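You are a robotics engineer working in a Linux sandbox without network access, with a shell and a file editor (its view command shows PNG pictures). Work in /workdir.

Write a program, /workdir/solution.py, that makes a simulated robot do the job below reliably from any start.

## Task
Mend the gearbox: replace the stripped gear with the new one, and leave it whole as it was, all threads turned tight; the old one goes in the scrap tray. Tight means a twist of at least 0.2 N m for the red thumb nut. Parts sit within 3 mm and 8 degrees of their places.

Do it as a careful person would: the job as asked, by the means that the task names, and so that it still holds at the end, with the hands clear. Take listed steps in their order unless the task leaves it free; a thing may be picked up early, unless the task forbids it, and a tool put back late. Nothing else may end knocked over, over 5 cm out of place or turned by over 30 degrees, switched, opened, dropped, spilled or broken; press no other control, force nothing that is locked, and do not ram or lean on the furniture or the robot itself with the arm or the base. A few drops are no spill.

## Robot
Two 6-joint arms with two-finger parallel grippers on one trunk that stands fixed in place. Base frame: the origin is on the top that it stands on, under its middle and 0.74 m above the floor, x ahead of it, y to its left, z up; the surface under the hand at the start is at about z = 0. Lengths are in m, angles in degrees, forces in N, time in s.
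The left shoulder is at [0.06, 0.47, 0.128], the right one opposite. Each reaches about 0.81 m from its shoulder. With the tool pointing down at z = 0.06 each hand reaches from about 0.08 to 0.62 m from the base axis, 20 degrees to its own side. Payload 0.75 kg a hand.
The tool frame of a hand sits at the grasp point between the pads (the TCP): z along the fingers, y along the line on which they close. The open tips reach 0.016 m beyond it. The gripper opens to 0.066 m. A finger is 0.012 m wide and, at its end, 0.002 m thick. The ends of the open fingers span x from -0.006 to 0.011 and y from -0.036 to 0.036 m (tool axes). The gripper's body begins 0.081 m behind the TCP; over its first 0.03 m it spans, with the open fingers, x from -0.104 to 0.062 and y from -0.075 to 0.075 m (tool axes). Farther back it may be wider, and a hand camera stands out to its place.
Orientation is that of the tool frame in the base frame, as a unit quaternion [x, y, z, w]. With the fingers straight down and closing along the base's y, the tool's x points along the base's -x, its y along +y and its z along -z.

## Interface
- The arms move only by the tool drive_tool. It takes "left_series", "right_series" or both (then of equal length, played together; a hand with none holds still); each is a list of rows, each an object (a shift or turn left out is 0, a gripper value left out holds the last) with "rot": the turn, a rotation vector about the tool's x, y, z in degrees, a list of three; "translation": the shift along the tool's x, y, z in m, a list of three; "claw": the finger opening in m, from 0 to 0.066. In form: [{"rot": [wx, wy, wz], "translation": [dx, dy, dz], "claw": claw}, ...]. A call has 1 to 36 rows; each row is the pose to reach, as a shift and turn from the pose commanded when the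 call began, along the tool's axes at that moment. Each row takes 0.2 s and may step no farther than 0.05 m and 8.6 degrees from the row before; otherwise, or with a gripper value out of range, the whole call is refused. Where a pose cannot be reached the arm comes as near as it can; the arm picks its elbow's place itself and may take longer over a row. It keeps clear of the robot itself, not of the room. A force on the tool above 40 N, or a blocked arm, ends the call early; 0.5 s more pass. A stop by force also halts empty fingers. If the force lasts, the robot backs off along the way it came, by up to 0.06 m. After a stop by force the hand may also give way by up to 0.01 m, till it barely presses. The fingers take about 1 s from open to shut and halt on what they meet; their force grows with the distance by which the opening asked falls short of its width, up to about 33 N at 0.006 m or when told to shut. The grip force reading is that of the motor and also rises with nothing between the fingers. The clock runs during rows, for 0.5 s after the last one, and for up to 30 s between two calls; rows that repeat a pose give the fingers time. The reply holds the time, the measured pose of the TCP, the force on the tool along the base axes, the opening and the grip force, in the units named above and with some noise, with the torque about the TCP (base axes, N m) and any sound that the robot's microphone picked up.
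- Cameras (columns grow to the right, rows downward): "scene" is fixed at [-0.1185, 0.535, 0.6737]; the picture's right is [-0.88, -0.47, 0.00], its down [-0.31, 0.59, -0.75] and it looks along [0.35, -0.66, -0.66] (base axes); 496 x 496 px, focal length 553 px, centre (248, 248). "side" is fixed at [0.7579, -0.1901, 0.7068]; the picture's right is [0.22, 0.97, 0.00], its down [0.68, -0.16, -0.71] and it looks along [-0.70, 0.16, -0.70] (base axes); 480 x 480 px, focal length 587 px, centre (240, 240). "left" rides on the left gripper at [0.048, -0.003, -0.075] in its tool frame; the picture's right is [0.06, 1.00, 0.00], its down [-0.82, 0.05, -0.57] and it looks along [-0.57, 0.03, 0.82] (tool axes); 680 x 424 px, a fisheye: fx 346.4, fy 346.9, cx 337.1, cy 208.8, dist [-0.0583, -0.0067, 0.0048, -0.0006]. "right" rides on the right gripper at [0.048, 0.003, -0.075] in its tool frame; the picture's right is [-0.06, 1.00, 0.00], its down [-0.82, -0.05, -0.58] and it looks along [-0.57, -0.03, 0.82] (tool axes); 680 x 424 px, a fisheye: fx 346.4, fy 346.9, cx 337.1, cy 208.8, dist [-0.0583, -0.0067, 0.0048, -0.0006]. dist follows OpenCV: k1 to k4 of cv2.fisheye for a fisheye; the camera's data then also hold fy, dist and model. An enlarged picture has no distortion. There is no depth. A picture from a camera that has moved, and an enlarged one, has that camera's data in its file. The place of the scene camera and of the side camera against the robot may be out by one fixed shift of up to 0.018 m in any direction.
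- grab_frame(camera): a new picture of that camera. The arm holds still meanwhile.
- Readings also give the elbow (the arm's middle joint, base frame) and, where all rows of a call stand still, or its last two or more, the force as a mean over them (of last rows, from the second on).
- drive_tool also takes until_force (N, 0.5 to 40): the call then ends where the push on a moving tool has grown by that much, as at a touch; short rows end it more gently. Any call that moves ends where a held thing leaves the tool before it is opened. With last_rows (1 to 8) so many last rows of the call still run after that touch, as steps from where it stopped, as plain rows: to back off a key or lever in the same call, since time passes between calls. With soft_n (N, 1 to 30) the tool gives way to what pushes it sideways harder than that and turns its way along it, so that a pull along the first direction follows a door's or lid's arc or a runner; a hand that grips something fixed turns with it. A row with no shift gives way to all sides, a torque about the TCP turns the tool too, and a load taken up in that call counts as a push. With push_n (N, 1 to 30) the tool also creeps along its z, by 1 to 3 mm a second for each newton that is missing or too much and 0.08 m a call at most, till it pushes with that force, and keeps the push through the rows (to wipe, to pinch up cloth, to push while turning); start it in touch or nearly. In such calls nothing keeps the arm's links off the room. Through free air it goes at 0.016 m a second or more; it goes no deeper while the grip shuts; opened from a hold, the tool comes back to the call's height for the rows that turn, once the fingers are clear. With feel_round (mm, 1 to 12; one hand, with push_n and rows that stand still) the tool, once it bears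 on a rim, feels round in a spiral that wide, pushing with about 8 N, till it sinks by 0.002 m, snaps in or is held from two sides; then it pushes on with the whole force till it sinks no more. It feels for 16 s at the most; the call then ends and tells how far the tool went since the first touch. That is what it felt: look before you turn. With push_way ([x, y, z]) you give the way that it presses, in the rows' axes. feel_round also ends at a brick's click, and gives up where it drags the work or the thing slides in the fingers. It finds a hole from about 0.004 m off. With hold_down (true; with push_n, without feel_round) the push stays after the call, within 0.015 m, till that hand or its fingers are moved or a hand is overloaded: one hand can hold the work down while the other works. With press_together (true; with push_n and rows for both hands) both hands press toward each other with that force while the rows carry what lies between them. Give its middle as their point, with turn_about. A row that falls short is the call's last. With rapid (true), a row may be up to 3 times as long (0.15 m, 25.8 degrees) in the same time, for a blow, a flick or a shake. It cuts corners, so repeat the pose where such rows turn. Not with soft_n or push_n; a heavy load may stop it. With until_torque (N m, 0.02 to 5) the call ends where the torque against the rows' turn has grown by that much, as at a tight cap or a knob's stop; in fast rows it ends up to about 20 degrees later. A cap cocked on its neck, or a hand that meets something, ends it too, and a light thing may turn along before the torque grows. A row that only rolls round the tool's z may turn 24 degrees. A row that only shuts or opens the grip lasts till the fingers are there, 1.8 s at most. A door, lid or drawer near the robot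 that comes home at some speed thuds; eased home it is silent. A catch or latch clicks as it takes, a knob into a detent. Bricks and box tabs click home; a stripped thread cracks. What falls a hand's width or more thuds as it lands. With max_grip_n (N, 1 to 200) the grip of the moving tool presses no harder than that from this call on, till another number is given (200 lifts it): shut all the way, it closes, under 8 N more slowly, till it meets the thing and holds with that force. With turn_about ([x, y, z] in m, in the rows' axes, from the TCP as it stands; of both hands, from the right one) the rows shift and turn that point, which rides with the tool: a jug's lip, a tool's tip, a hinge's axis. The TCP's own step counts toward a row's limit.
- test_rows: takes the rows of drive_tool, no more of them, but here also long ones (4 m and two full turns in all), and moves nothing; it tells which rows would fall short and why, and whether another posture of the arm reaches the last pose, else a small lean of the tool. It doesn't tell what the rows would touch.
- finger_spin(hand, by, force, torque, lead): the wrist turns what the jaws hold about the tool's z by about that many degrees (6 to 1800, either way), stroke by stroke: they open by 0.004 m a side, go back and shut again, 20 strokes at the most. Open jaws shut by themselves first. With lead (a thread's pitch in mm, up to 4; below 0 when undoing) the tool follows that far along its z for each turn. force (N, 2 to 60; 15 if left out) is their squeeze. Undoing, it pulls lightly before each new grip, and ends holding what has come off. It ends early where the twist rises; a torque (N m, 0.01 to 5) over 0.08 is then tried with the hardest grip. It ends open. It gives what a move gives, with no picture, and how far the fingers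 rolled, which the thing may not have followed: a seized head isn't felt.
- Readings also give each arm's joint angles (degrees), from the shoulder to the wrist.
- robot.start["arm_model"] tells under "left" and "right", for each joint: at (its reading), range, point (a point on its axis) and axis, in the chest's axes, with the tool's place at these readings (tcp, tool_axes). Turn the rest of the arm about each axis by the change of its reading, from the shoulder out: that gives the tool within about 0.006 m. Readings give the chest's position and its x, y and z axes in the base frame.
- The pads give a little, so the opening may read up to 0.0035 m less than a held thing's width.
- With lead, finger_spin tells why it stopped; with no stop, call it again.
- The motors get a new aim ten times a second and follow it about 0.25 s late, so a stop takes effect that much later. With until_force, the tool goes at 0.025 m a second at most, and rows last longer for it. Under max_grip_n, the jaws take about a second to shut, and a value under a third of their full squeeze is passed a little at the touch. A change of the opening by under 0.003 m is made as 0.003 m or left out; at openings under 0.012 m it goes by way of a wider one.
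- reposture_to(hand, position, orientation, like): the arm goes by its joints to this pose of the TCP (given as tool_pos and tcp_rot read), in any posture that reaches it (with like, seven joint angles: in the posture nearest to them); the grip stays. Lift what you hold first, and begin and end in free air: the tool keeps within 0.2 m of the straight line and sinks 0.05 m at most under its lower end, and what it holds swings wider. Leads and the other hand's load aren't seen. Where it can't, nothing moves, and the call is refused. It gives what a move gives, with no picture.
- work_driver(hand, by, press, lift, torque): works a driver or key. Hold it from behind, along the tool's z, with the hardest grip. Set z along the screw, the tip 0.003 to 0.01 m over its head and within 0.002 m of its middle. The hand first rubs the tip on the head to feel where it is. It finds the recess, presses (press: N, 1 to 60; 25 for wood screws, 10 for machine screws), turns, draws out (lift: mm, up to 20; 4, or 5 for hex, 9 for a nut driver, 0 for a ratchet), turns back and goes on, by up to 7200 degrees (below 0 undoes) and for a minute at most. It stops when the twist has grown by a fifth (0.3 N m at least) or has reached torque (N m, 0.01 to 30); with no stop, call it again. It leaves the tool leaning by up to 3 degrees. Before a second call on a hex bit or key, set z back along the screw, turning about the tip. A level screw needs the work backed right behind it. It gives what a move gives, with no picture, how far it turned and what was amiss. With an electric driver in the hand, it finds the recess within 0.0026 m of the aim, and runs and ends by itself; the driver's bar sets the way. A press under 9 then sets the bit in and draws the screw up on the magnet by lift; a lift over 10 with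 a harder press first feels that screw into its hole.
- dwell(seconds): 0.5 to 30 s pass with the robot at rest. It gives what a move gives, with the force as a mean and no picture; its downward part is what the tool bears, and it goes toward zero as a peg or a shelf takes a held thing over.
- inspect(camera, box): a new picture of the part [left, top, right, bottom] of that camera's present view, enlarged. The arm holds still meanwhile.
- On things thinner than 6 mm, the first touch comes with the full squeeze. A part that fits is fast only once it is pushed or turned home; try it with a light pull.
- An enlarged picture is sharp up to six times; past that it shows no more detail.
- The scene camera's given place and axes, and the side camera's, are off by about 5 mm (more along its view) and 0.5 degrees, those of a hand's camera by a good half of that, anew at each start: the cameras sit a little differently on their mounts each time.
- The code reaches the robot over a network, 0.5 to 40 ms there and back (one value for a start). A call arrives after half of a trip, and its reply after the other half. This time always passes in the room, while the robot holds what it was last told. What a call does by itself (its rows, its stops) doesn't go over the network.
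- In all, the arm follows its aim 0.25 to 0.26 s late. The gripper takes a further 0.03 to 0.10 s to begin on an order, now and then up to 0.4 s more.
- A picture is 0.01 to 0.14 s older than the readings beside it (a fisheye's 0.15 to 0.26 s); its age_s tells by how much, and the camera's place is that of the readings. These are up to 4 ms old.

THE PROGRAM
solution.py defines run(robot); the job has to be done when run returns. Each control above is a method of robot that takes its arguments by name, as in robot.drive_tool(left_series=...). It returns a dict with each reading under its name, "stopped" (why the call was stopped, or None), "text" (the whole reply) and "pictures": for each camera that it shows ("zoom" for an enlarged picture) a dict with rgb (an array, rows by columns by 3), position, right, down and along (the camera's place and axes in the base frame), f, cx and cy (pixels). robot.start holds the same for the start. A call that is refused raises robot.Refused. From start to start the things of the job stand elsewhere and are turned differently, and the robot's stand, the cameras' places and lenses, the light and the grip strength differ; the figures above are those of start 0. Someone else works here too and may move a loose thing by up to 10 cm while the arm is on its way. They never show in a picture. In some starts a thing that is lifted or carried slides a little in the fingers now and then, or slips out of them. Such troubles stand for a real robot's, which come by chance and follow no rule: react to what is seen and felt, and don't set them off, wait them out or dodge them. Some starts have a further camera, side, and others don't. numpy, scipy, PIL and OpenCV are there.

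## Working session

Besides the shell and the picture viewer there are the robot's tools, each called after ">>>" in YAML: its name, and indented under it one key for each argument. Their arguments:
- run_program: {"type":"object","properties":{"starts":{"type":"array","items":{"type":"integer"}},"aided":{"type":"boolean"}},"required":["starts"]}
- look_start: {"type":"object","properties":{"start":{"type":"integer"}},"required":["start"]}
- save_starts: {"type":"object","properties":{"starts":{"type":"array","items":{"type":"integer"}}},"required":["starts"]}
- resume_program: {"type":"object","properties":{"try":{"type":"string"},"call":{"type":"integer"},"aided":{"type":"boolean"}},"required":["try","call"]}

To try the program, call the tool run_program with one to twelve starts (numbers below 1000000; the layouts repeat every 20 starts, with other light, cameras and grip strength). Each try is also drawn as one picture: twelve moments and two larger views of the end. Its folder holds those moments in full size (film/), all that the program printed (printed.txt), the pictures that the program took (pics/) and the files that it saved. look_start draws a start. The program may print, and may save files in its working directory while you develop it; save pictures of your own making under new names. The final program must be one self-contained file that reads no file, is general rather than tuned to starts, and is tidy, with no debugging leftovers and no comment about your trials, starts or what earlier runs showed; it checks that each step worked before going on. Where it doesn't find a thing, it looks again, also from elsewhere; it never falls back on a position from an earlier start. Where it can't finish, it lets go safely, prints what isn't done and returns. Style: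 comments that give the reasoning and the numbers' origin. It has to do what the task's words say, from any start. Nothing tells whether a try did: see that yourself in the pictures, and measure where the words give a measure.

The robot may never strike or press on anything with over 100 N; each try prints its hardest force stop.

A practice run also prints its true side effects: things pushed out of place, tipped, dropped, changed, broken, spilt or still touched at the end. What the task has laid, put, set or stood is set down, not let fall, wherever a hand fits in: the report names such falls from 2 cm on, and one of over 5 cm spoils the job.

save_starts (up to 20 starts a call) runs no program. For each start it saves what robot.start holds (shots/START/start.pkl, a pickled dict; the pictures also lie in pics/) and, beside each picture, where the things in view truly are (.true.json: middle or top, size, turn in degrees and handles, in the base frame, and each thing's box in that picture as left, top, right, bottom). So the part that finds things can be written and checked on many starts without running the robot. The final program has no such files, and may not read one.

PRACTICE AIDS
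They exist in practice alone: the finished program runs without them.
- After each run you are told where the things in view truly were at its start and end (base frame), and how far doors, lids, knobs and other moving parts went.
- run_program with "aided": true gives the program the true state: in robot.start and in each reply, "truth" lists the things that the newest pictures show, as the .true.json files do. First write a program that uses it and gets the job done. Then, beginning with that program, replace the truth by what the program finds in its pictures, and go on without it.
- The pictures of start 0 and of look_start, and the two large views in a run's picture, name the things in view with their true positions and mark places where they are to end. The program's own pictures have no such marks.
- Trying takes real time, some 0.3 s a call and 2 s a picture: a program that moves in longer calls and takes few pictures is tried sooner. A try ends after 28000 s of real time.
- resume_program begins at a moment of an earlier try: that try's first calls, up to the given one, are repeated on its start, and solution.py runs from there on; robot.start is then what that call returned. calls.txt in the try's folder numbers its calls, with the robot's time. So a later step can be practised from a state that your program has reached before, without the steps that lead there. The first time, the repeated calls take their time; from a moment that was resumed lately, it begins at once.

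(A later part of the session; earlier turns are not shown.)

>>> run_program:
  starts: [173,174,175,176,177,178,179,180,181,187,188,191]
  aided: false

```text
start 173: the program ran to its end; ended at 1006 s after 500 calls; force stops 0; side effects: none; picture: runs/058_start173/film.png
truly, at the start (base frame, m): new gear middle [0.326, -0.234, 0.011], turned -116.0 degrees; middle gear middle [0.35, -0.052, 0.042], turned -90.0 degrees; output gear middle [0.35, -0.088, 0.053], turned -90.0 degrees; bearing bridge middle [0.35, -0.05, 0.07], turned -90.0 degrees; red thumb nut middle [0.35, 0.034, 0.081], turned -90.0 degrees; red thumb nut middle [0.35, -0.134, 0.081], turned -90.0 degrees; stripped gear middle [0.35, -0.016, 0.031], turned -90.0 degrees; scrap tray top [0.276, 0.212, 0.004], turned -87.0 degrees; gearbox case middle [0.381, -0.05, 0.05], turned -90.0 degrees; scrap tray middle [0.276, 0.212, 0.015], turned -87.0 degrees; leaflet middle [0.583, 0.023, 0.133], turned -89.0 degrees
truly, at the end (base frame, m): new gear middle [0.35, -0.016, 0.031], turned -105.0 degrees; middle gear middle [0.35, -0.052, 0.042], turned -91.0 degrees; output gear middle [0.35, -0.088, 0.053], turned -91.0 degrees; bearing bridge middle [0.35, -0.05, 0.069], turned -91.0 degrees; red thumb nut middle [0.351, 0.034, 0.081], turned -114.0 degrees; red thumb nut middle [0.349, -0.134, 0.081], turned -133.0 degrees; stripped gear middle [0.28, 0.215, 0.015], turned 137.0 degrees; scrap tray top [0.276, 0.212, 0.004], turned -87.0 degrees; scrap tray middle [0.276, 0.212, 0.015], turned -87.0 degrees; hex bolt middle [0.588, -0.566, 0.009], turned -90.0 degrees; parts bin middle [0.6, 0.5, 0.043], turned -92.0 degrees; hex bolt middle [0.569, -0.63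, 0.009], turned -87.0 degrees; hex bolt middle [0.61, -0.566, 0.009], turned -86.0 degrees; parts bin middle [0.6, -0.6, 0.043], turned -88.0 degrees
The first nut is tight, with a twist of 0.36 N m.
The second nut is tight, with a twist of 0.45 N m.
The gearbox has its new gear and is shut tight; the stripped gear is in the scrap tray.

start 174: the program ran to its end; ended at 1183 s after 510 calls; force stops 0; side effects: none; picture: runs/058_start174/film.png
truly, at the start (base frame, m): new gear middle [0.215, -0.277, 0.011], turned 58.0 degrees; middle gear middle [0.15, -0.052, 0.042], turned -90.0 degrees; output gear middle [0.15, -0.088, 0.053], turned -90.0 degrees; bearing bridge middle [0.15, -0.05, 0.07], turned -90.0 degrees; red thumb nut middle [0.15, 0.034, 0.081], turned -90.0 degrees; red thumb nut middle [0.15, -0.134, 0.081], turned -90.0 degrees; stripped gear middle [0.15, -0.016, 0.031], turned -90.0 degrees; scrap tray top [0.161, 0.251, 0.004], turned -84.0 degrees; leaflet middle [0.403, -0.063, 0.133], turned -88.0 degrees; gearbox case middle [0.181, -0.05, 0.05], turned -90.0 degrees; scrap tray middle [0.161, 0.251, 0.015], turned -84.0 degrees; parts bin middle [0.4, 0.5, 0.043], turned -92.0 degrees
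truly, at the end (base frame, m): new gear middle [0.15, -0.016, 0.031], turned -86.0 degrees; middle gear middle [0.15, -0.052, 0.042], turned -115.0 degrees; output gear middle [0.15, -0.088, 0.053], turned -110.0 degrees; bearing bridge middle [0.15, -0.05, 0.069], turned -90.0 degrees; red thumb nut middle [0.151, 0.034, 0.081], turned -143.0 degrees; red thumb nut middle [0.149, -0.134, 0.081], turned -113.0 degrees; stripped gear middle [0.166, 0.252, 0.015], turned 137.0 degrees; scrap tray top [0.161, 0.251, 0.004], turned -84.0 degrees; limit switch middle [0.327, 0.545, 0.013], turned -90.0 degrees; parts bin middle [0.4, 0.5, 0.043], turned -92.0 degrees; parts bin middle [0.4, -0.6, 0.043], turned -88.0 degrees; scrap tray middle [0.161, 0.251, 0.015], turned -84.0 degrees; hex bolt middle [0.369, -0.63, 0.009], turned -87.0 degrees; leaflet middle [0.403, -0.063, 0.133], turned -88.0 degrees
The first nut is tight, with a twist of 0.35 N m.
The second nut is tight, with a twist of 0.39 N m.
The gearbox has its new gear and is shut tight; the stripped gear is in the scrap tray.

start 175: the program ran to its end; ended at 967 s after 475 calls; force stops 0; side effects: none; picture: runs/058_start175/film.png
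truly, at the start (base frame, m): new gear middle [0.326, -0.243, 0.011], turned 85.0 degrees; middle gear middle [0.3, 0.048, 0.042], turned -90.0 degrees; output gear middle [0.3, 0.012, 0.053], turned -90.0 degrees; bearing bridge middle [0.3, 0.05, 0.07], turned -90.0 degrees; red thumb nut middle [0.3, 0.134, 0.081], turned -90.0 degrees; red thumb nut middle [0.3, -0.034, 0.081], turned -90.0 degrees; stripped gear middle [0.3, 0.084, 0.031], turned -90.0 degrees; scrap tray top [0.218, 0.332, 0.004], turned -59.0 degrees; leaflet middle [0.531, 0.028, 0.133], turned -91.0 degrees; gearbox case middle [0.331, 0.05, 0.05], turned -90.0 degrees; scrap tray middle [0.218, 0.332, 0.015], turned -59.0 degrees
truly, at the end (base frame, m): new gear middle [0.3, 0.084, 0.031], turned -64.0 degrees; middle gear middle [0.3, 0.048, 0.042], turned -76.0 degrees; output gear middle [0.3, 0.012, 0.053], turned -83.0 degrees; bearing bridge middle [0.3, 0.05, 0.069], turned -91.0 degrees; red thumb nut middle [0.301, 0.134, 0.081], turned -111.0 degrees; red thumb nut middle [0.299, -0.034, 0.081], turned -114.0 degrees; stripped gear middle [0.221, 0.332, 0.015], turned -76.0 degrees; scrap tray top [0.218, 0.332, 0.004], turned -59.0 degrees; scrap tray middle [0.218, 0.332, 0.015], turned -59.0 degrees; hex bolt middle [0.519, -0.53, 0.009], turned -87.0 degrees; hex bolt middle [0.537, -0.467, 0.009], turned -90.0 degrees; parts bin middle [0.55, -0.5, 0.043], turned -88.0 degrees; hex bolt middle [0.56, -0.466, 0.009], turned -86.0 degrees; parts bin middle [0.55, 0.6, 0.043], turned -92.0 degrees; hex bolt middle [0.626, -0.464, 0.009], turned -89.0 degrees; gearbox case middle [0.331, 0.05, 0.05], turned -90.0 degrees
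The first nut is tight, with a twist of 0.46 N m.
The second nut is tight, with a twist of 0.44 N m.
The gearbox has its new gear and is shut tight; the stripped gear is in the scrap tray.

start 176: the program ran to its end; ended at 1036 s after 494 calls; force stops 0; side effects: none; picture: runs/058_start176/film.png
truly, at the start (base frame, m): new gear middle [0.135, -0.064, 0.011], turned 120.0 degrees; middle gear middle [0.25, -0.002, 0.042], turned -90.0 degrees; output gear middle [0.25, -0.038, 0.053], turned -90.0 degrees; bearing bridge middle [0.25, 0.0, 0.07], turned -90.0 degrees; red thumb nut middle [0.25, 0.084, 0.081], turned -90.0 degrees; red thumb nut middle [0.25, -0.084, 0.081], turned -90.0 degrees; stripped gear middle [0.25, 0.034, 0.031], turned -90.0 degrees; scrap tray top [0.258, 0.302, 0.004], turned -73.0 degrees; gearbox case middle [0.281, 0.0, 0.05], turned -90.0 degrees; leaflet middle [0.515, -0.076, 0.133], turned -90.0 degrees; scrap tray middle [0.258, 0.302, 0.015], turned -73.0 degrees
truly, at the end (base frame, m): new gear middle [0.25, 0.034, 0.031], turned 113.0 degrees; middle gear middle [0.25, -0.002, 0.042], turned -100.0 degrees; output gear middle [0.25, -0.038, 0.053], turned -84.0 degrees; bearing bridge middle [0.25, 0.0, 0.069], turned -91.0 degrees; red thumb nut middle [0.251, 0.084, 0.081], turned -127.0 degrees; red thumb nut middle [0.249, -0.084, 0.081], turned -118.0 degrees; stripped gear middle [0.259, 0.301, 0.015], turned -60.0 degrees; scrap tray top [0.258, 0.302, 0.004], turned -73.0 degrees; scrap tray middle [0.258, 0.302, 0.015], turned -73.0 degrees; limit switch middle [0.427, 0.595, 0.013], turned -90.0 degrees; hex bolt middle [0.488, -0.516, 0.009], turned -90.0 degrees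; parts bin middle [0.5, -0.55, 0.043], turned -88.0 degrees; hex bolt middle [0.51, -0.516, 0.009], turned -86.0 degrees; parts bin middle [0.5, 0.55, 0.043], turned -92.0 degrees; hex bolt middle [0.576, -0.514, 0.009], turned -89.0 degrees
Trouble: the new gear is not where it was.
The first nut is tight, with a twist of 0.40 N m.
The second nut is tight, with a twist of 0.35 N m.
The gearbox has its new gear and is shut tight; the stripped gear is in the scrap tray.

start 177: the program ran to its end; ended at 1046 s after 510 calls; force stops 0; side effects: none; picture: runs/058_start177/film.png
truly, at the start (base frame, m): new gear middle [0.311, -0.231, 0.011], turned -19.0 degrees; middle gear middle [0.2, -0.002, 0.042], turned -90.0 degrees; output gear middle [0.2, -0.038, 0.053], turned -90.0 degrees; bearing bridge middle [0.2, 0.0, 0.07], turned -90.0 degrees; red thumb nut middle [0.2, 0.084, 0.081], turned -90.0 degrees; red thumb nut middle [0.2, -0.084, 0.081], turned -90.0 degrees; stripped gear middle [0.2, 0.034, 0.031], turned -90.0 degrees; scrap tray top [0.231, 0.303, 0.004], turned -93.0 degrees; leaflet middle [0.46, 0.076, 0.133], turned -92.0 degrees; scrap tray middle [0.231, 0.303, 0.015], turned -93.0 degrees; gearbox case middle [0.231, 0.0, 0.05], turned -90.0 degrees
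truly, at the end (base frame, m): new gear middle [0.2, 0.035, 0.031], turned 14.0 degrees; middle gear middle [0.2, -0.002, 0.042], turned -82.0 degrees; output gear middle [0.2, -0.037, 0.053], turned -107.0 degrees; bearing bridge middle [0.2, 0.0, 0.069], turned -90.0 degrees; red thumb nut middle [0.2, 0.084, 0.081], turned -146.0 degrees; red thumb nut middle [0.2, -0.084, 0.081], turned -135.0 degrees; stripped gear middle [0.232, 0.302, 0.015], turned -53.0 degrees; scrap tray top [0.231, 0.303, 0.004], turned -93.0 degrees; scrap tray middle [0.231, 0.303, 0.015], turned -93.0 degrees; limit switch middle [0.378, 0.595, 0.013], turned -90.0 degrees; hex bolt middle [0.437, -0.517, 0.009], turned -90.0 degrees; parts bin middle [0.45, 0.55, 0.043], turned -92.0 degrees; parts bin middle [0.45, -0.55, 0.043], turned -88.0 degrees; hex bolt middle [0.46, -0.516, 0.009], turned -86.0 degrees; hex bolt middle [0.526, -0.514, 0.009], turned -89.0 degrees; leaflet middle [0.46, 0.076, 0.133], turned -92.0 degrees
Trouble: the stripped gear slipped out of the fingers.
Trouble: the first nut is not where it was.
The first nut is tight, with a twist of 0.42 N m.
The second nut is tight, with a twist of 0.48 N m.
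The gearbox has its new gear and is shut tight; the stripped gear is in the scrap tray.

start 178: the program ran to its end; ended at 1105 s after 529 calls; force stops 0; side effects: none; picture: runs/058_start178/film.png
truly, at the start (base frame, m): new gear middle [0.211, -0.153, 0.011], turned 7.0 degrees; middle gear middle [0.25, -0.002, 0.042], turned -90.0 degrees; output gear middle [0.25, -0.038, 0.053], turned -90.0 degrees; bearing bridge middle [0.25, 0.0, 0.07], turned -90.0 degrees; red thumb nut middle [0.25, 0.084, 0.081], turned -90.0 degrees; red thumb nut middle [0.25, -0.084, 0.081], turned -90.0 degrees; stripped gear middle [0.25, 0.034, 0.031], turned -90.0 degrees; scrap tray top [0.276, 0.252, 0.004], turned -63.0 degrees; scrap tray middle [0.276, 0.252, 0.015], turned -63.0 degrees; gearbox case middle [0.281, 0.0, 0.05], turned -90.0 degrees; leaflet middle [0.509, 0.016, 0.133], turned -92.0 degrees
truly, at the end (base frame, m): new gear middle [0.25, 0.034, 0.031], turned 12.0 degrees; middle gear middle [0.25, -0.002, 0.042], turned -70.0 degrees; output gear middle [0.25, -0.038, 0.053], turned -53.0 degrees; bearing bridge middle [0.25, 0.0, 0.069], turned -90.0 degrees; red thumb nut middle [0.251, 0.084, 0.081], turned 179.0 degrees; red thumb nut middle [0.249, -0.084, 0.081], turned -104.0 degrees; stripped gear middle [0.276, 0.25, 0.015], turned -75.0 degrees; scrap tray top [0.276, 0.252, 0.004], turned -63.0 degrees; scrap tray middle [0.276, 0.252, 0.015], turned -63.0 degrees; hex bolt middle [0.487, -0.517, 0.009], turned -90.0 degrees; parts bin middle [0.5, -0.55, 0.043], turned -88.0 degrees; hex bolt middle [0.51, -0.516, 0.009], turned -86.0 degrees; parts bin middle [0.5, 0.55, 0.043], turned -92.0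 degrees; hex bolt middle [0.576, -0.514, 0.009], turned -89.0 degrees
Trouble: the middle gear is not where it was.
Trouble: the output gear slipped out of the fingers.
The first nut is tight, with a twist of 0.38 N m.
The second nut is tight, with a twist of 0.35 N m.
The gearbox has its new gear and is shut tight; the stripped gear is in the scrap tray.

start 179: the program ran to its end; ended at 1059 s after 523 calls; force stops 0; side effects: none; picture: runs/058_start179/film.png
truly, at the start (base frame, m): new gear middle [0.229, -0.307, 0.011], turned -119.0 degrees; middle gear middle [0.2, -0.102, 0.042], turned -90.0 degrees; output gear middle [0.2, -0.138, 0.053], turned -90.0 degrees; bearing bridge middle [0.2, -0.1, 0.07], turned -90.0 degrees; red thumb nut middle [0.2, -0.016, 0.081], turned -90.0 degrees; red thumb nut middle [0.2, -0.184, 0.081], turned -90.0 degrees; stripped gear middle [0.2, -0.066, 0.031], turned -90.0 degrees; scrap tray top [0.246, 0.138, 0.004], turned -97.0 degrees; leaflet middle [0.447, -0.171, 0.133], turned -93.0 degrees; parts bin middle [0.45, 0.45, 0.043], turned -92.0 degrees; limit switch middle [0.377, 0.495, 0.013], turned -90.0 degrees; limit switch middle [0.375, 0.41, 0.013], turned -93.0 degrees; limit switch middle [0.434, 0.41, 0.013], turned -94.0 degrees; limit switch middle [0.521, 0.406, 0.013], turned -89.0 degrees; gearbox case middle [0.231, -0.1, 0.05], turned -90.0 degrees; scrap tray middle [0.246, 0.138, 0.015], turned -97.0 degrees
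truly, at the end (base frame, m): new gear middle [0.2, -0.066, 0.031], turned -93.0 degrees; middle gear middle [0.2, -0.102, 0.042], turned -84.0 degrees; output gear middle [0.2, -0.138, 0.053], turned -114.0 degrees; bearing bridge middle [0.2, -0.099, 0.069], turned -91.0 degrees; red thumb nut middle [0.201, -0.016, 0.081], turned -128.0 degrees; red thumb nut middle [0.199, -0.184, 0.081], turned -177.0 degrees; stripped gear middle [0.248, 0.137, 0.015], turned 164.0 degrees; scrap tray top [0.246, 0.138, 0.004], turned -97.0 degrees; limit switch middle [0.375, 0.41, 0.013], turned -93.0 degrees; limit switch middle [0.377, 0.495, 0.013], turned -90.0 degrees; limit switch middle [0.434, 0.41, 0.013], turned -94.0 degrees; parts bin middle [0.45, 0.45, 0.043], turned -92.0 degrees; limit switch middle [0.521, 0.406, 0.013], turned -89.0 degrees; parts bin middle [0.45, -0.65, 0.043], turned -88.0 degrees; leaflet middle [0.447, -0.171, 0.133], turned -93.0 degrees; scrap tray middle [0.246, 0.138, 0.015], turned -97.0 degrees
The first nut is tight, with a twist of 0.44 N m.
Trouble: the second nut is not where it was.
The second nut is tight, with a twist of 0.44 N m.
The gearbox has its new gear and is shut tight; the stripped gear is in the scrap tray.

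start 180: the program ran to its end; ended at 990 s after 490 calls; force stops 0; side effects: none; picture: runs/058_start180/film.png
truly, at the start (base frame, m): new gear middle [0.281, -0.282, 0.011], turned -120.0 degrees; middle gear middle [0.25, -0.052, 0.042], turned -90.0 degrees; output gear middle [0.25, -0.088, 0.053], turned -90.0 degrees; bearing bridge middle [0.25, -0.05, 0.07], turned -90.0 degrees; red thumb nut middle [0.25, 0.034, 0.081], turned -90.0 degrees; red thumb nut middle [0.25, -0.134, 0.081], turned -90.0 degrees; stripped gear middle [0.25, -0.016, 0.031], turned -90.0 degrees; scrap tray top [0.233, 0.209, 0.004], turned -72.0 degrees; leaflet middle [0.47, -0.124, 0.133], turned -86.0 degrees; gearbox case middle [0.281, -0.05, 0.05], turned -90.0 degrees; scrap tray middle [0.233, 0.209, 0.015], turned -72.0 degrees; limit switch middle [0.425, 0.46, 0.013], turned -93.0 degrees
truly, at the end (base frame, m): new gear middle [0.25, -0.016, 0.031], turned -92.0 degrees; middle gear middle [0.25, -0.052, 0.042], turned -99.0 degrees; output gear middle [0.25, -0.088, 0.053], turned -83.0 degrees; bearing bridge middle [0.25, -0.049, 0.069], turned -90.0 degrees; red thumb nut middle [0.25, 0.034, 0.081], turned -118.0 degrees; red thumb nut middle [0.25, -0.134, 0.081], turned -112.0 degrees; stripped gear middle [0.232, 0.209, 0.015], turned -76.0 degrees; scrap tray top [0.233, 0.209, 0.004], turned -72.0 degrees; limit switch middle [0.425, 0.46, 0.013], turned -93.0 degrees; limit switch middle [0.484, 0.459, 0.013], turned -94.0 degrees; scrap tray middle [0.233, 0.209, 0.015], turned -72.0 degrees; parts bin middle [0.5, 0.5, 0.043], turned -92.0 degrees; hex bolt middle [0.469, -0.63, 0.009], turned -87.0 degrees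; parts bin middle [0.5, -0.6, 0.043], turned -88.0 degrees; leaflet middle [0.47, -0.124, 0.133], turned -86.0 degrees
The first nut is tight, with a twist of 0.43 N m.
Trouble: the second nut has tipped in the fingers.
The second nut is tight, with a twist of 0.44 N m.
The gearbox has its new gear and is shut tight; the stripped gear is in the scrap tray.

start 181: the program ran to its end; ended at 1205 s after 525 calls; force stops 0; side effects: none; picture: runs/058_start181/film.png
truly, at the start (base frame, m): new gear middle [0.083, -0.117, 0.011], turned 14.0 degrees; middle gear middle [0.15, 0.048, 0.042], turned -90.0 degrees; output gear middle [0.15, 0.012, 0.053], turned -90.0 degrees; bearing bridge middle [0.15, 0.05, 0.07], turned -90.0 degrees; red thumb nut middle [0.15, 0.134, 0.081], turned -90.0 degrees; red thumb nut middle [0.15, -0.034, 0.081], turned -90.0 degrees; stripped gear middle [0.15, 0.084, 0.031], turned -90.0 degrees; scrap tray top [0.093, 0.277, 0.004], turned -73.0 degrees; parts bin middle [0.4, -0.5, 0.043], turned -88.0 degrees; hex bolt middle [0.388, -0.466, 0.009], turned -90.0 degrees; hex bolt middle [0.41, -0.466, 0.009], turned -86.0 degrees; hex bolt middle [0.369, -0.53, 0.009], turned -87.0 degrees; hex bolt middle [0.476, -0.464, 0.009], turned -89.0 degrees; limit switch middle [0.384, 0.56, 0.013], turned -94.0 degrees; limit switch middle [0.325, 0.56, 0.013], turned -93.0 degrees; parts bin middle [0.4, 0.6, 0.043], turned -92.0 degrees
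truly, at the end (base frame, m): new gear middle [0.15, 0.084, 0.031], turned 15.0 degrees; middle gear middle [0.15, 0.048, 0.042], turned 7.0 degrees; output gear middle [0.15, 0.012, 0.053], turned -91.0 degrees; bearing bridge middle [0.15, 0.049, 0.069], turned -90.0 degrees; red thumb nut middle [0.151, 0.134, 0.081], turned -111.0 degrees; red thumb nut middle [0.149, -0.034, 0.081], turned -121.0 degrees; stripped gear middle [0.098, 0.264, 0.015], turned -128.0 degrees; scrap tray top [0.093, 0.277, 0.004], turned -73.0 degrees; hex bolt middle [0.388, -0.466, 0.009], turned -90.0 degrees; parts bin middle [0.4, -0.5, 0.043], turned -88.0 degrees; hex bolt middle [0.369, -0.53, 0.009], turned -87.0 degrees; hex bolt middle [0.41, -0.466, 0.009], turned -86.0 degrees; limit switch middle [0.384, 0.56, 0.013], turned -94.0 degrees; parts bin middle [0.4, 0.6, 0.043], turned -92.0 degrees; hex bolt middle [0.476, -0.464, 0.009], turned -89.0 degrees; scrap tray middle [0.093, 0.277, 0.015], turned -73.0 degrees
Trouble: the new gear has tipped in the fingers.
Trouble: the new gear needs another grip.
The first nut is tight, with a twist of 0.35 N m.
The second nut is tight, with a twist of 0.41 N m.
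The gearbox has its new gear and is shut tight; the stripped gear is in the scrap tray.

start 187: the program ran to its end; ended at 1238 s after 533 calls; force stops 0; side effects: none; picture: runs/058_start187/film.png
truly, at the start (base frame, m): new gear middle [0.088, -0.306, 0.011], turned 105.0 degrees; middle gear middle [0.15, -0.052, 0.042], turned -90.0 degrees; output gear middle [0.15, -0.088, 0.053], turned -90.0 degrees; bearing bridge middle [0.15, -0.05, 0.07], turned -90.0 degrees; red thumb nut middle [0.15, 0.034, 0.081], turned -90.0 degrees; red thumb nut middle [0.15, -0.134, 0.081], turned -90.0 degrees; stripped gear middle [0.15, -0.016, 0.031], turned -90.0 degrees; scrap tray top [0.131, 0.163, 0.004], turned -76.0 degrees; leaflet middle [0.375, -0.102, 0.133], turned -85.0 degrees; gearbox case middle [0.181, -0.05, 0.05], turned -90.0 degrees; scrap tray middle [0.131, 0.163, 0.015], turned -76.0 degrees
truly, at the end (base frame, m): new gear middle [0.15, -0.016, 0.031], turned -35.0 degrees; middle gear middle [0.15, -0.052, 0.042], turned -91.0 degrees; output gear middle [0.15, -0.088, 0.053], turned -128.0 degrees; bearing bridge middle [0.15, -0.049, 0.069], turned -91.0 degrees; red thumb nut middle [0.151, 0.034, 0.081], turned -135.0 degrees; red thumb nut middle [0.149, -0.134, 0.081], turned -144.0 degrees; stripped gear middle [0.132, 0.162, 0.015], turned -7.0 degrees; scrap tray top [0.131, 0.163, 0.004], turned -76.0 degrees; parts bin middle [0.4, 0.5, 0.043], turned -92.0 degrees; parts bin middle [0.4, -0.6, 0.043], turned -88.0 degrees; hex bolt middle [0.369, -0.63, 0.009], turned -87.0 degrees; leaflet middle [0.375, -0.102, 0.133], turned -85.0 degrees; scrap tray middle [0.131, 0.163, 0.015], turned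 -76.0 degrees
The first nut is tight, with a twist of 0.39 N m.
The second nut is tight, with a twist of 0.38 N m.
The gearbox has its new gear and is shut tight; the stripped gear is in the scrap tray.

start 188: the program ran to its end; ended at 1401 s after 528 calls; force stops 0; side effects: none; picture: runs/058_start188/film.png
truly, at the start (base frame, m): new gear middle [0.032, -0.095, 0.011], turned -27.0 degrees; middle gear middle [0.15, -0.052, 0.042], turned -90.0 degrees; output gear middle [0.15, -0.088, 0.053], turned -90.0 degrees; bearing bridge middle [0.15, -0.05, 0.07], turned -90.0 degrees; red thumb nut middle [0.15, 0.034, 0.081], turned -90.0 degrees; red thumb nut middle [0.15, -0.134, 0.081], turned -90.0 degrees; stripped gear middle [0.15, -0.016, 0.031], turned -90.0 degrees; scrap tray top [0.159, 0.248, 0.004], turned -125.0 degrees; leaflet middle [0.377, -0.105, 0.133], turned -90.0 degrees; scrap tray middle [0.159, 0.248, 0.015], turned -125.0 degrees; gearbox case middle [0.181, -0.05, 0.05], turned -90.0 degrees; parts bin middle [0.4, 0.5, 0.043], turned -92.0 degrees; limit switch middle [0.328, 0.545, 0.013], turned -90.0 degrees
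truly, at the end (base frame, m): new gear middle [0.15, -0.016, 0.031], turned 10.0 degrees; middle gear middle [0.15, -0.052, 0.042], turned -84.0 degrees; output gear middle [0.15, -0.088, 0.053], turned -103.0 degrees; bearing bridge middle [0.151, -0.05, 0.069], turned -90.0 degrees; red thumb nut middle [0.151, 0.034, 0.081], turned -141.0 degrees; red thumb nut middle [0.149, -0.134, 0.081], turned -83.0 degrees; stripped gear middle [0.16, 0.249, 0.015], turned -52.0 degrees; scrap tray top [0.159, 0.248, 0.004], turned -125.0 degrees; limit switch middle [0.328, 0.545, 0.013], turned -90.0 degrees; parts bin middle [0.4, 0.5, 0.043], turned -92.0 degrees; parts bin middle [0.4, -0.6, 0.043], turned -88.0 degrees; scrap tray middle [0.159, 0.248, 0.015], turned -125.0 degrees; hex bolt middle [0.369, -0.63, 0.009], turned -87.0 degrees; leaflet middle [0.377, -0.105, 0.133], turned -90.0 degrees
The first nut is tight, with a twist of 0.40 N m.
The second nut is tight, with a twist of 0.46 N m.
The gearbox has its new gear and is shut tight; the stripped gear is in the scrap tray.

start 191: the program ran to its end; ended at 1403 s after 539 calls; force stops 0; side effects: none; picture: runs/058_start191/film.png
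truly, at the start (base frame, m): new gear middle [0.184, -0.276, 0.011], turned -41.0 degrees; middle gear middle [0.15, -0.052, 0.042], turned -90.0 degrees; output gear middle [0.15, -0.088, 0.053], turned -90.0 degrees; bearing bridge middle [0.15, -0.05, 0.07], turned -90.0 degrees; red thumb nut middle [0.15, 0.034, 0.081], turned -90.0 degrees; red thumb nut middle [0.15, -0.134, 0.081], turned -90.0 degrees; stripped gear middle [0.15, -0.016, 0.031], turned -90.0 degrees; scrap tray top [0.094, 0.231, 0.004], turned -59.0 degrees; leaflet middle [0.386, 0.006, 0.133], turned -93.0 degrees; gearbox case middle [0.181, -0.05, 0.05], turned -90.0 degrees; scrap tray middle [0.094, 0.231, 0.015], turned -59.0 degrees; parts bin middle [0.4, -0.6, 0.043], turned -88.0 degrees; hex bolt middle [0.369, -0.63, 0.009], turned -87.0 degrees
truly, at the end (base frame, m): new gear middle [0.15, -0.016, 0.031], turned -91.0 degrees; middle gear middle [0.15, -0.052, 0.042], turned 164.0 degrees; output gear middle [0.149, -0.088, 0.053], turned -117.0 degrees; bearing bridge middle [0.15, -0.05, 0.069], turned -91.0 degrees; red thumb nut middle [0.151, 0.034, 0.081], turned -138.0 degrees; red thumb nut middle [0.149, -0.134, 0.081], turned -100.0 degrees; stripped gear middle [0.093, 0.23, 0.015], turned -150.0 degrees; scrap tray top [0.094, 0.231, 0.004], turned -59.0 degrees; parts bin middle [0.4, 0.5, 0.043], turned -92.0 degrees; parts bin middle [0.4, -0.6, 0.043], turned -88.0 degrees; hex bolt middle [0.369, -0.63, 0.009], turned -87.0 degrees; scrap tray middle [0.094, 0.231, 0.015], turned -59.0 degrees
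The first nut is tight, with a twist of 0.39 N m.
The second nut is tight, with a twist of 0.36 N m.
The gearbox has its new gear and is shut tight; the stripped gear is in the scrap tray.
```

```bash
cd /workdir; ls runs/058_start177/film | tr '\n' ' '; python3 - <<'E'
from PIL import Image,ImageDraw
import glob
ds=sorted(glob.glob('/workdir/runs/058_start*'))
o=Image.new('RGB',(4*320,3*320))
for k,d in enumerate(ds):
    f=sorted(glob.glob(d+'/film/*'))
    f=[x for x in f if x.endswith(('.png','.jpg'))][-1]
    im=Image.open(f).convert('RGB'); im=im.resize((320,320),Image.LANCZOS); ImageDraw.Draw(im).text((4,4),d[-3:]+' '+f.split('/')[-1],fill='yellow'); o.paste(im,(k%4*320,k//4*320))
o.save('/tmp/m.png')
E
cmp solution.py runs/058_start191/solution.py && echo same
```

```text
00_0s.png 01_46s.png 02_92s.png 03_130s.png 04_189s.png 05_269s.png 06_335s.png 07_467s.png 08_642s.png 09_802s.png 10_936s.png 11_1046s.png same
```

View /tmp/m.png

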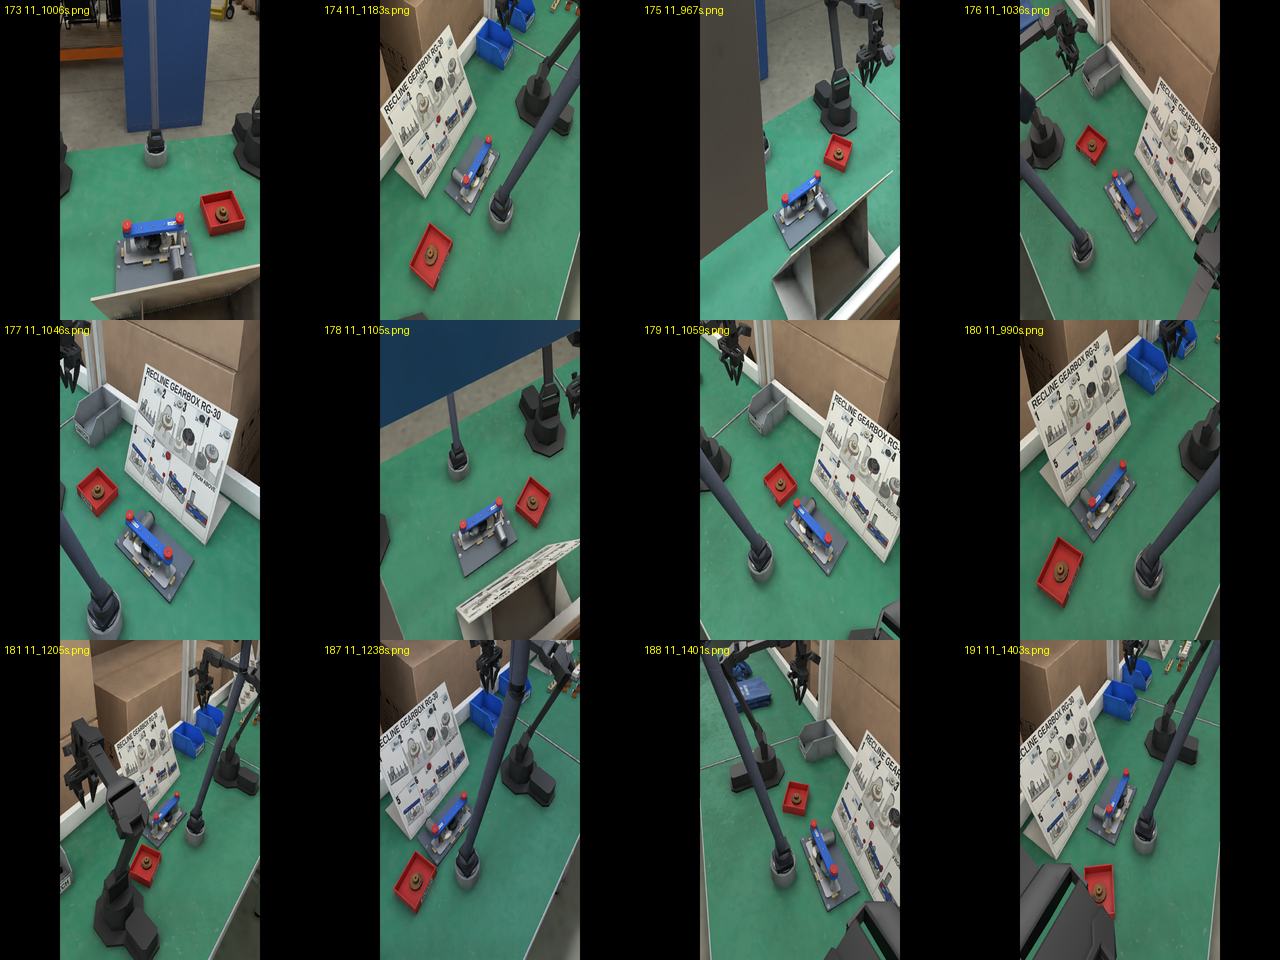

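View /workdir/runs/058_start177/film.png

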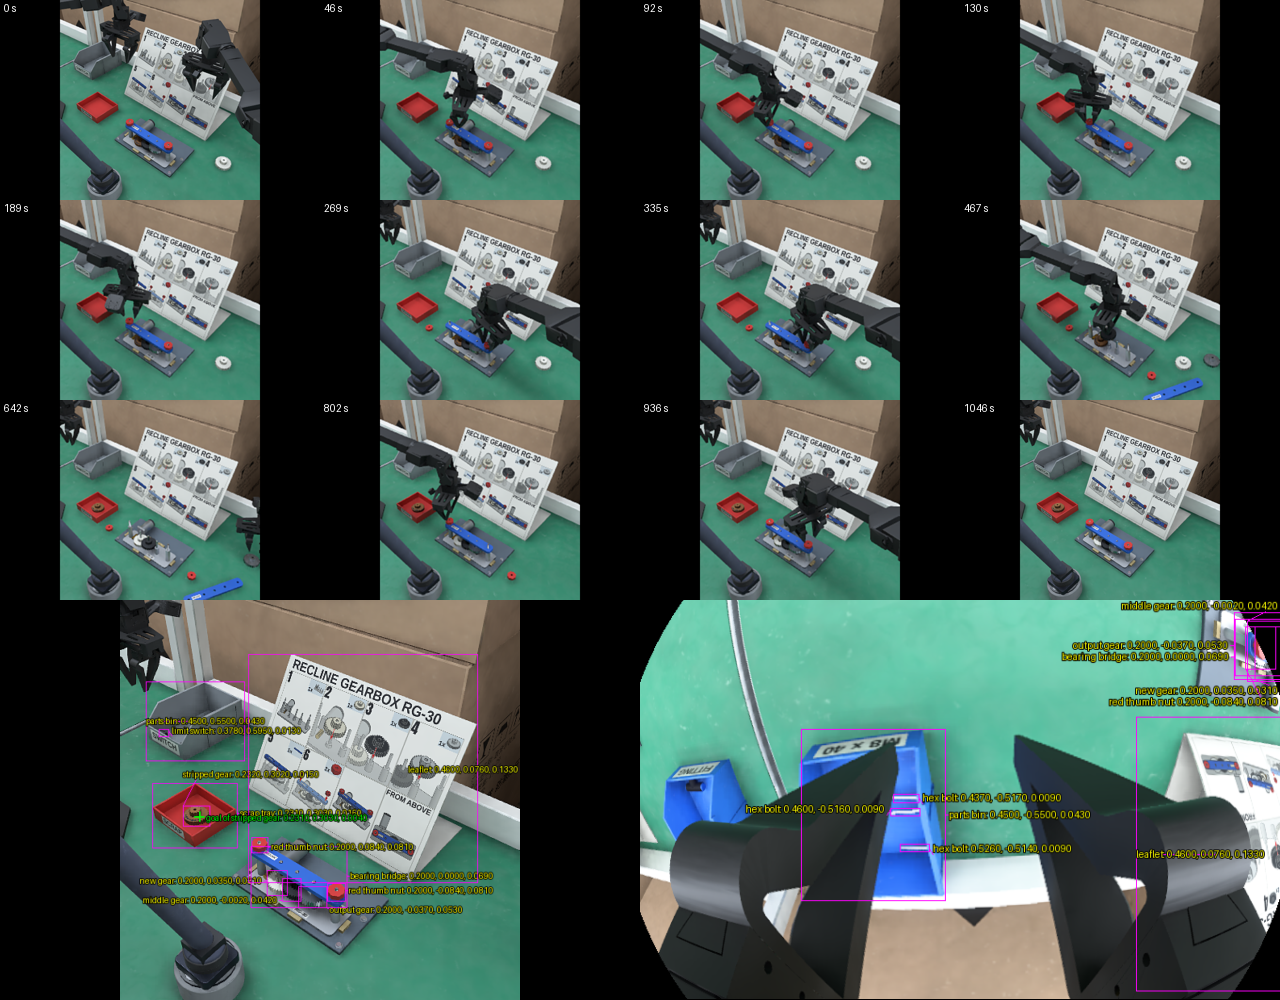

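```bash
cd /workdir; md5sum solution.py; grep -n -i "trial\|earlier run\|start [0-9]\|truth\|debug\|TODO\|open(\|pickle\|imwrite\|sleep" solution.py; grep -n "^import\|^from" solution.py; python3 - <<'E'
import ast,re
s=open('/workdir/solution.py').read(); t=ast.parse(s)
names=[n.name for n in ast.walk(t) if isinstance(n,(ast.FunctionDef,ast.ClassDef))]+[x.id for n in t.body if isinstance(n,ast.Assign) for g in n.targets for x in ast.walk(g) if isinstance(x,ast.Name)]
print('unused:',[n for n in names if len(re.findall(r'\b'+n+r'\b',s))<2])
E
```

```text
b7facf8486bfb34d6a14ec6c94ef79bb  solution.py
16:from collections import namedtuple
18:import cv2
19:import numpy as np
20:from scipy import ndimage
21:from scipy.spatial.transform import Rotation
unused: []
```

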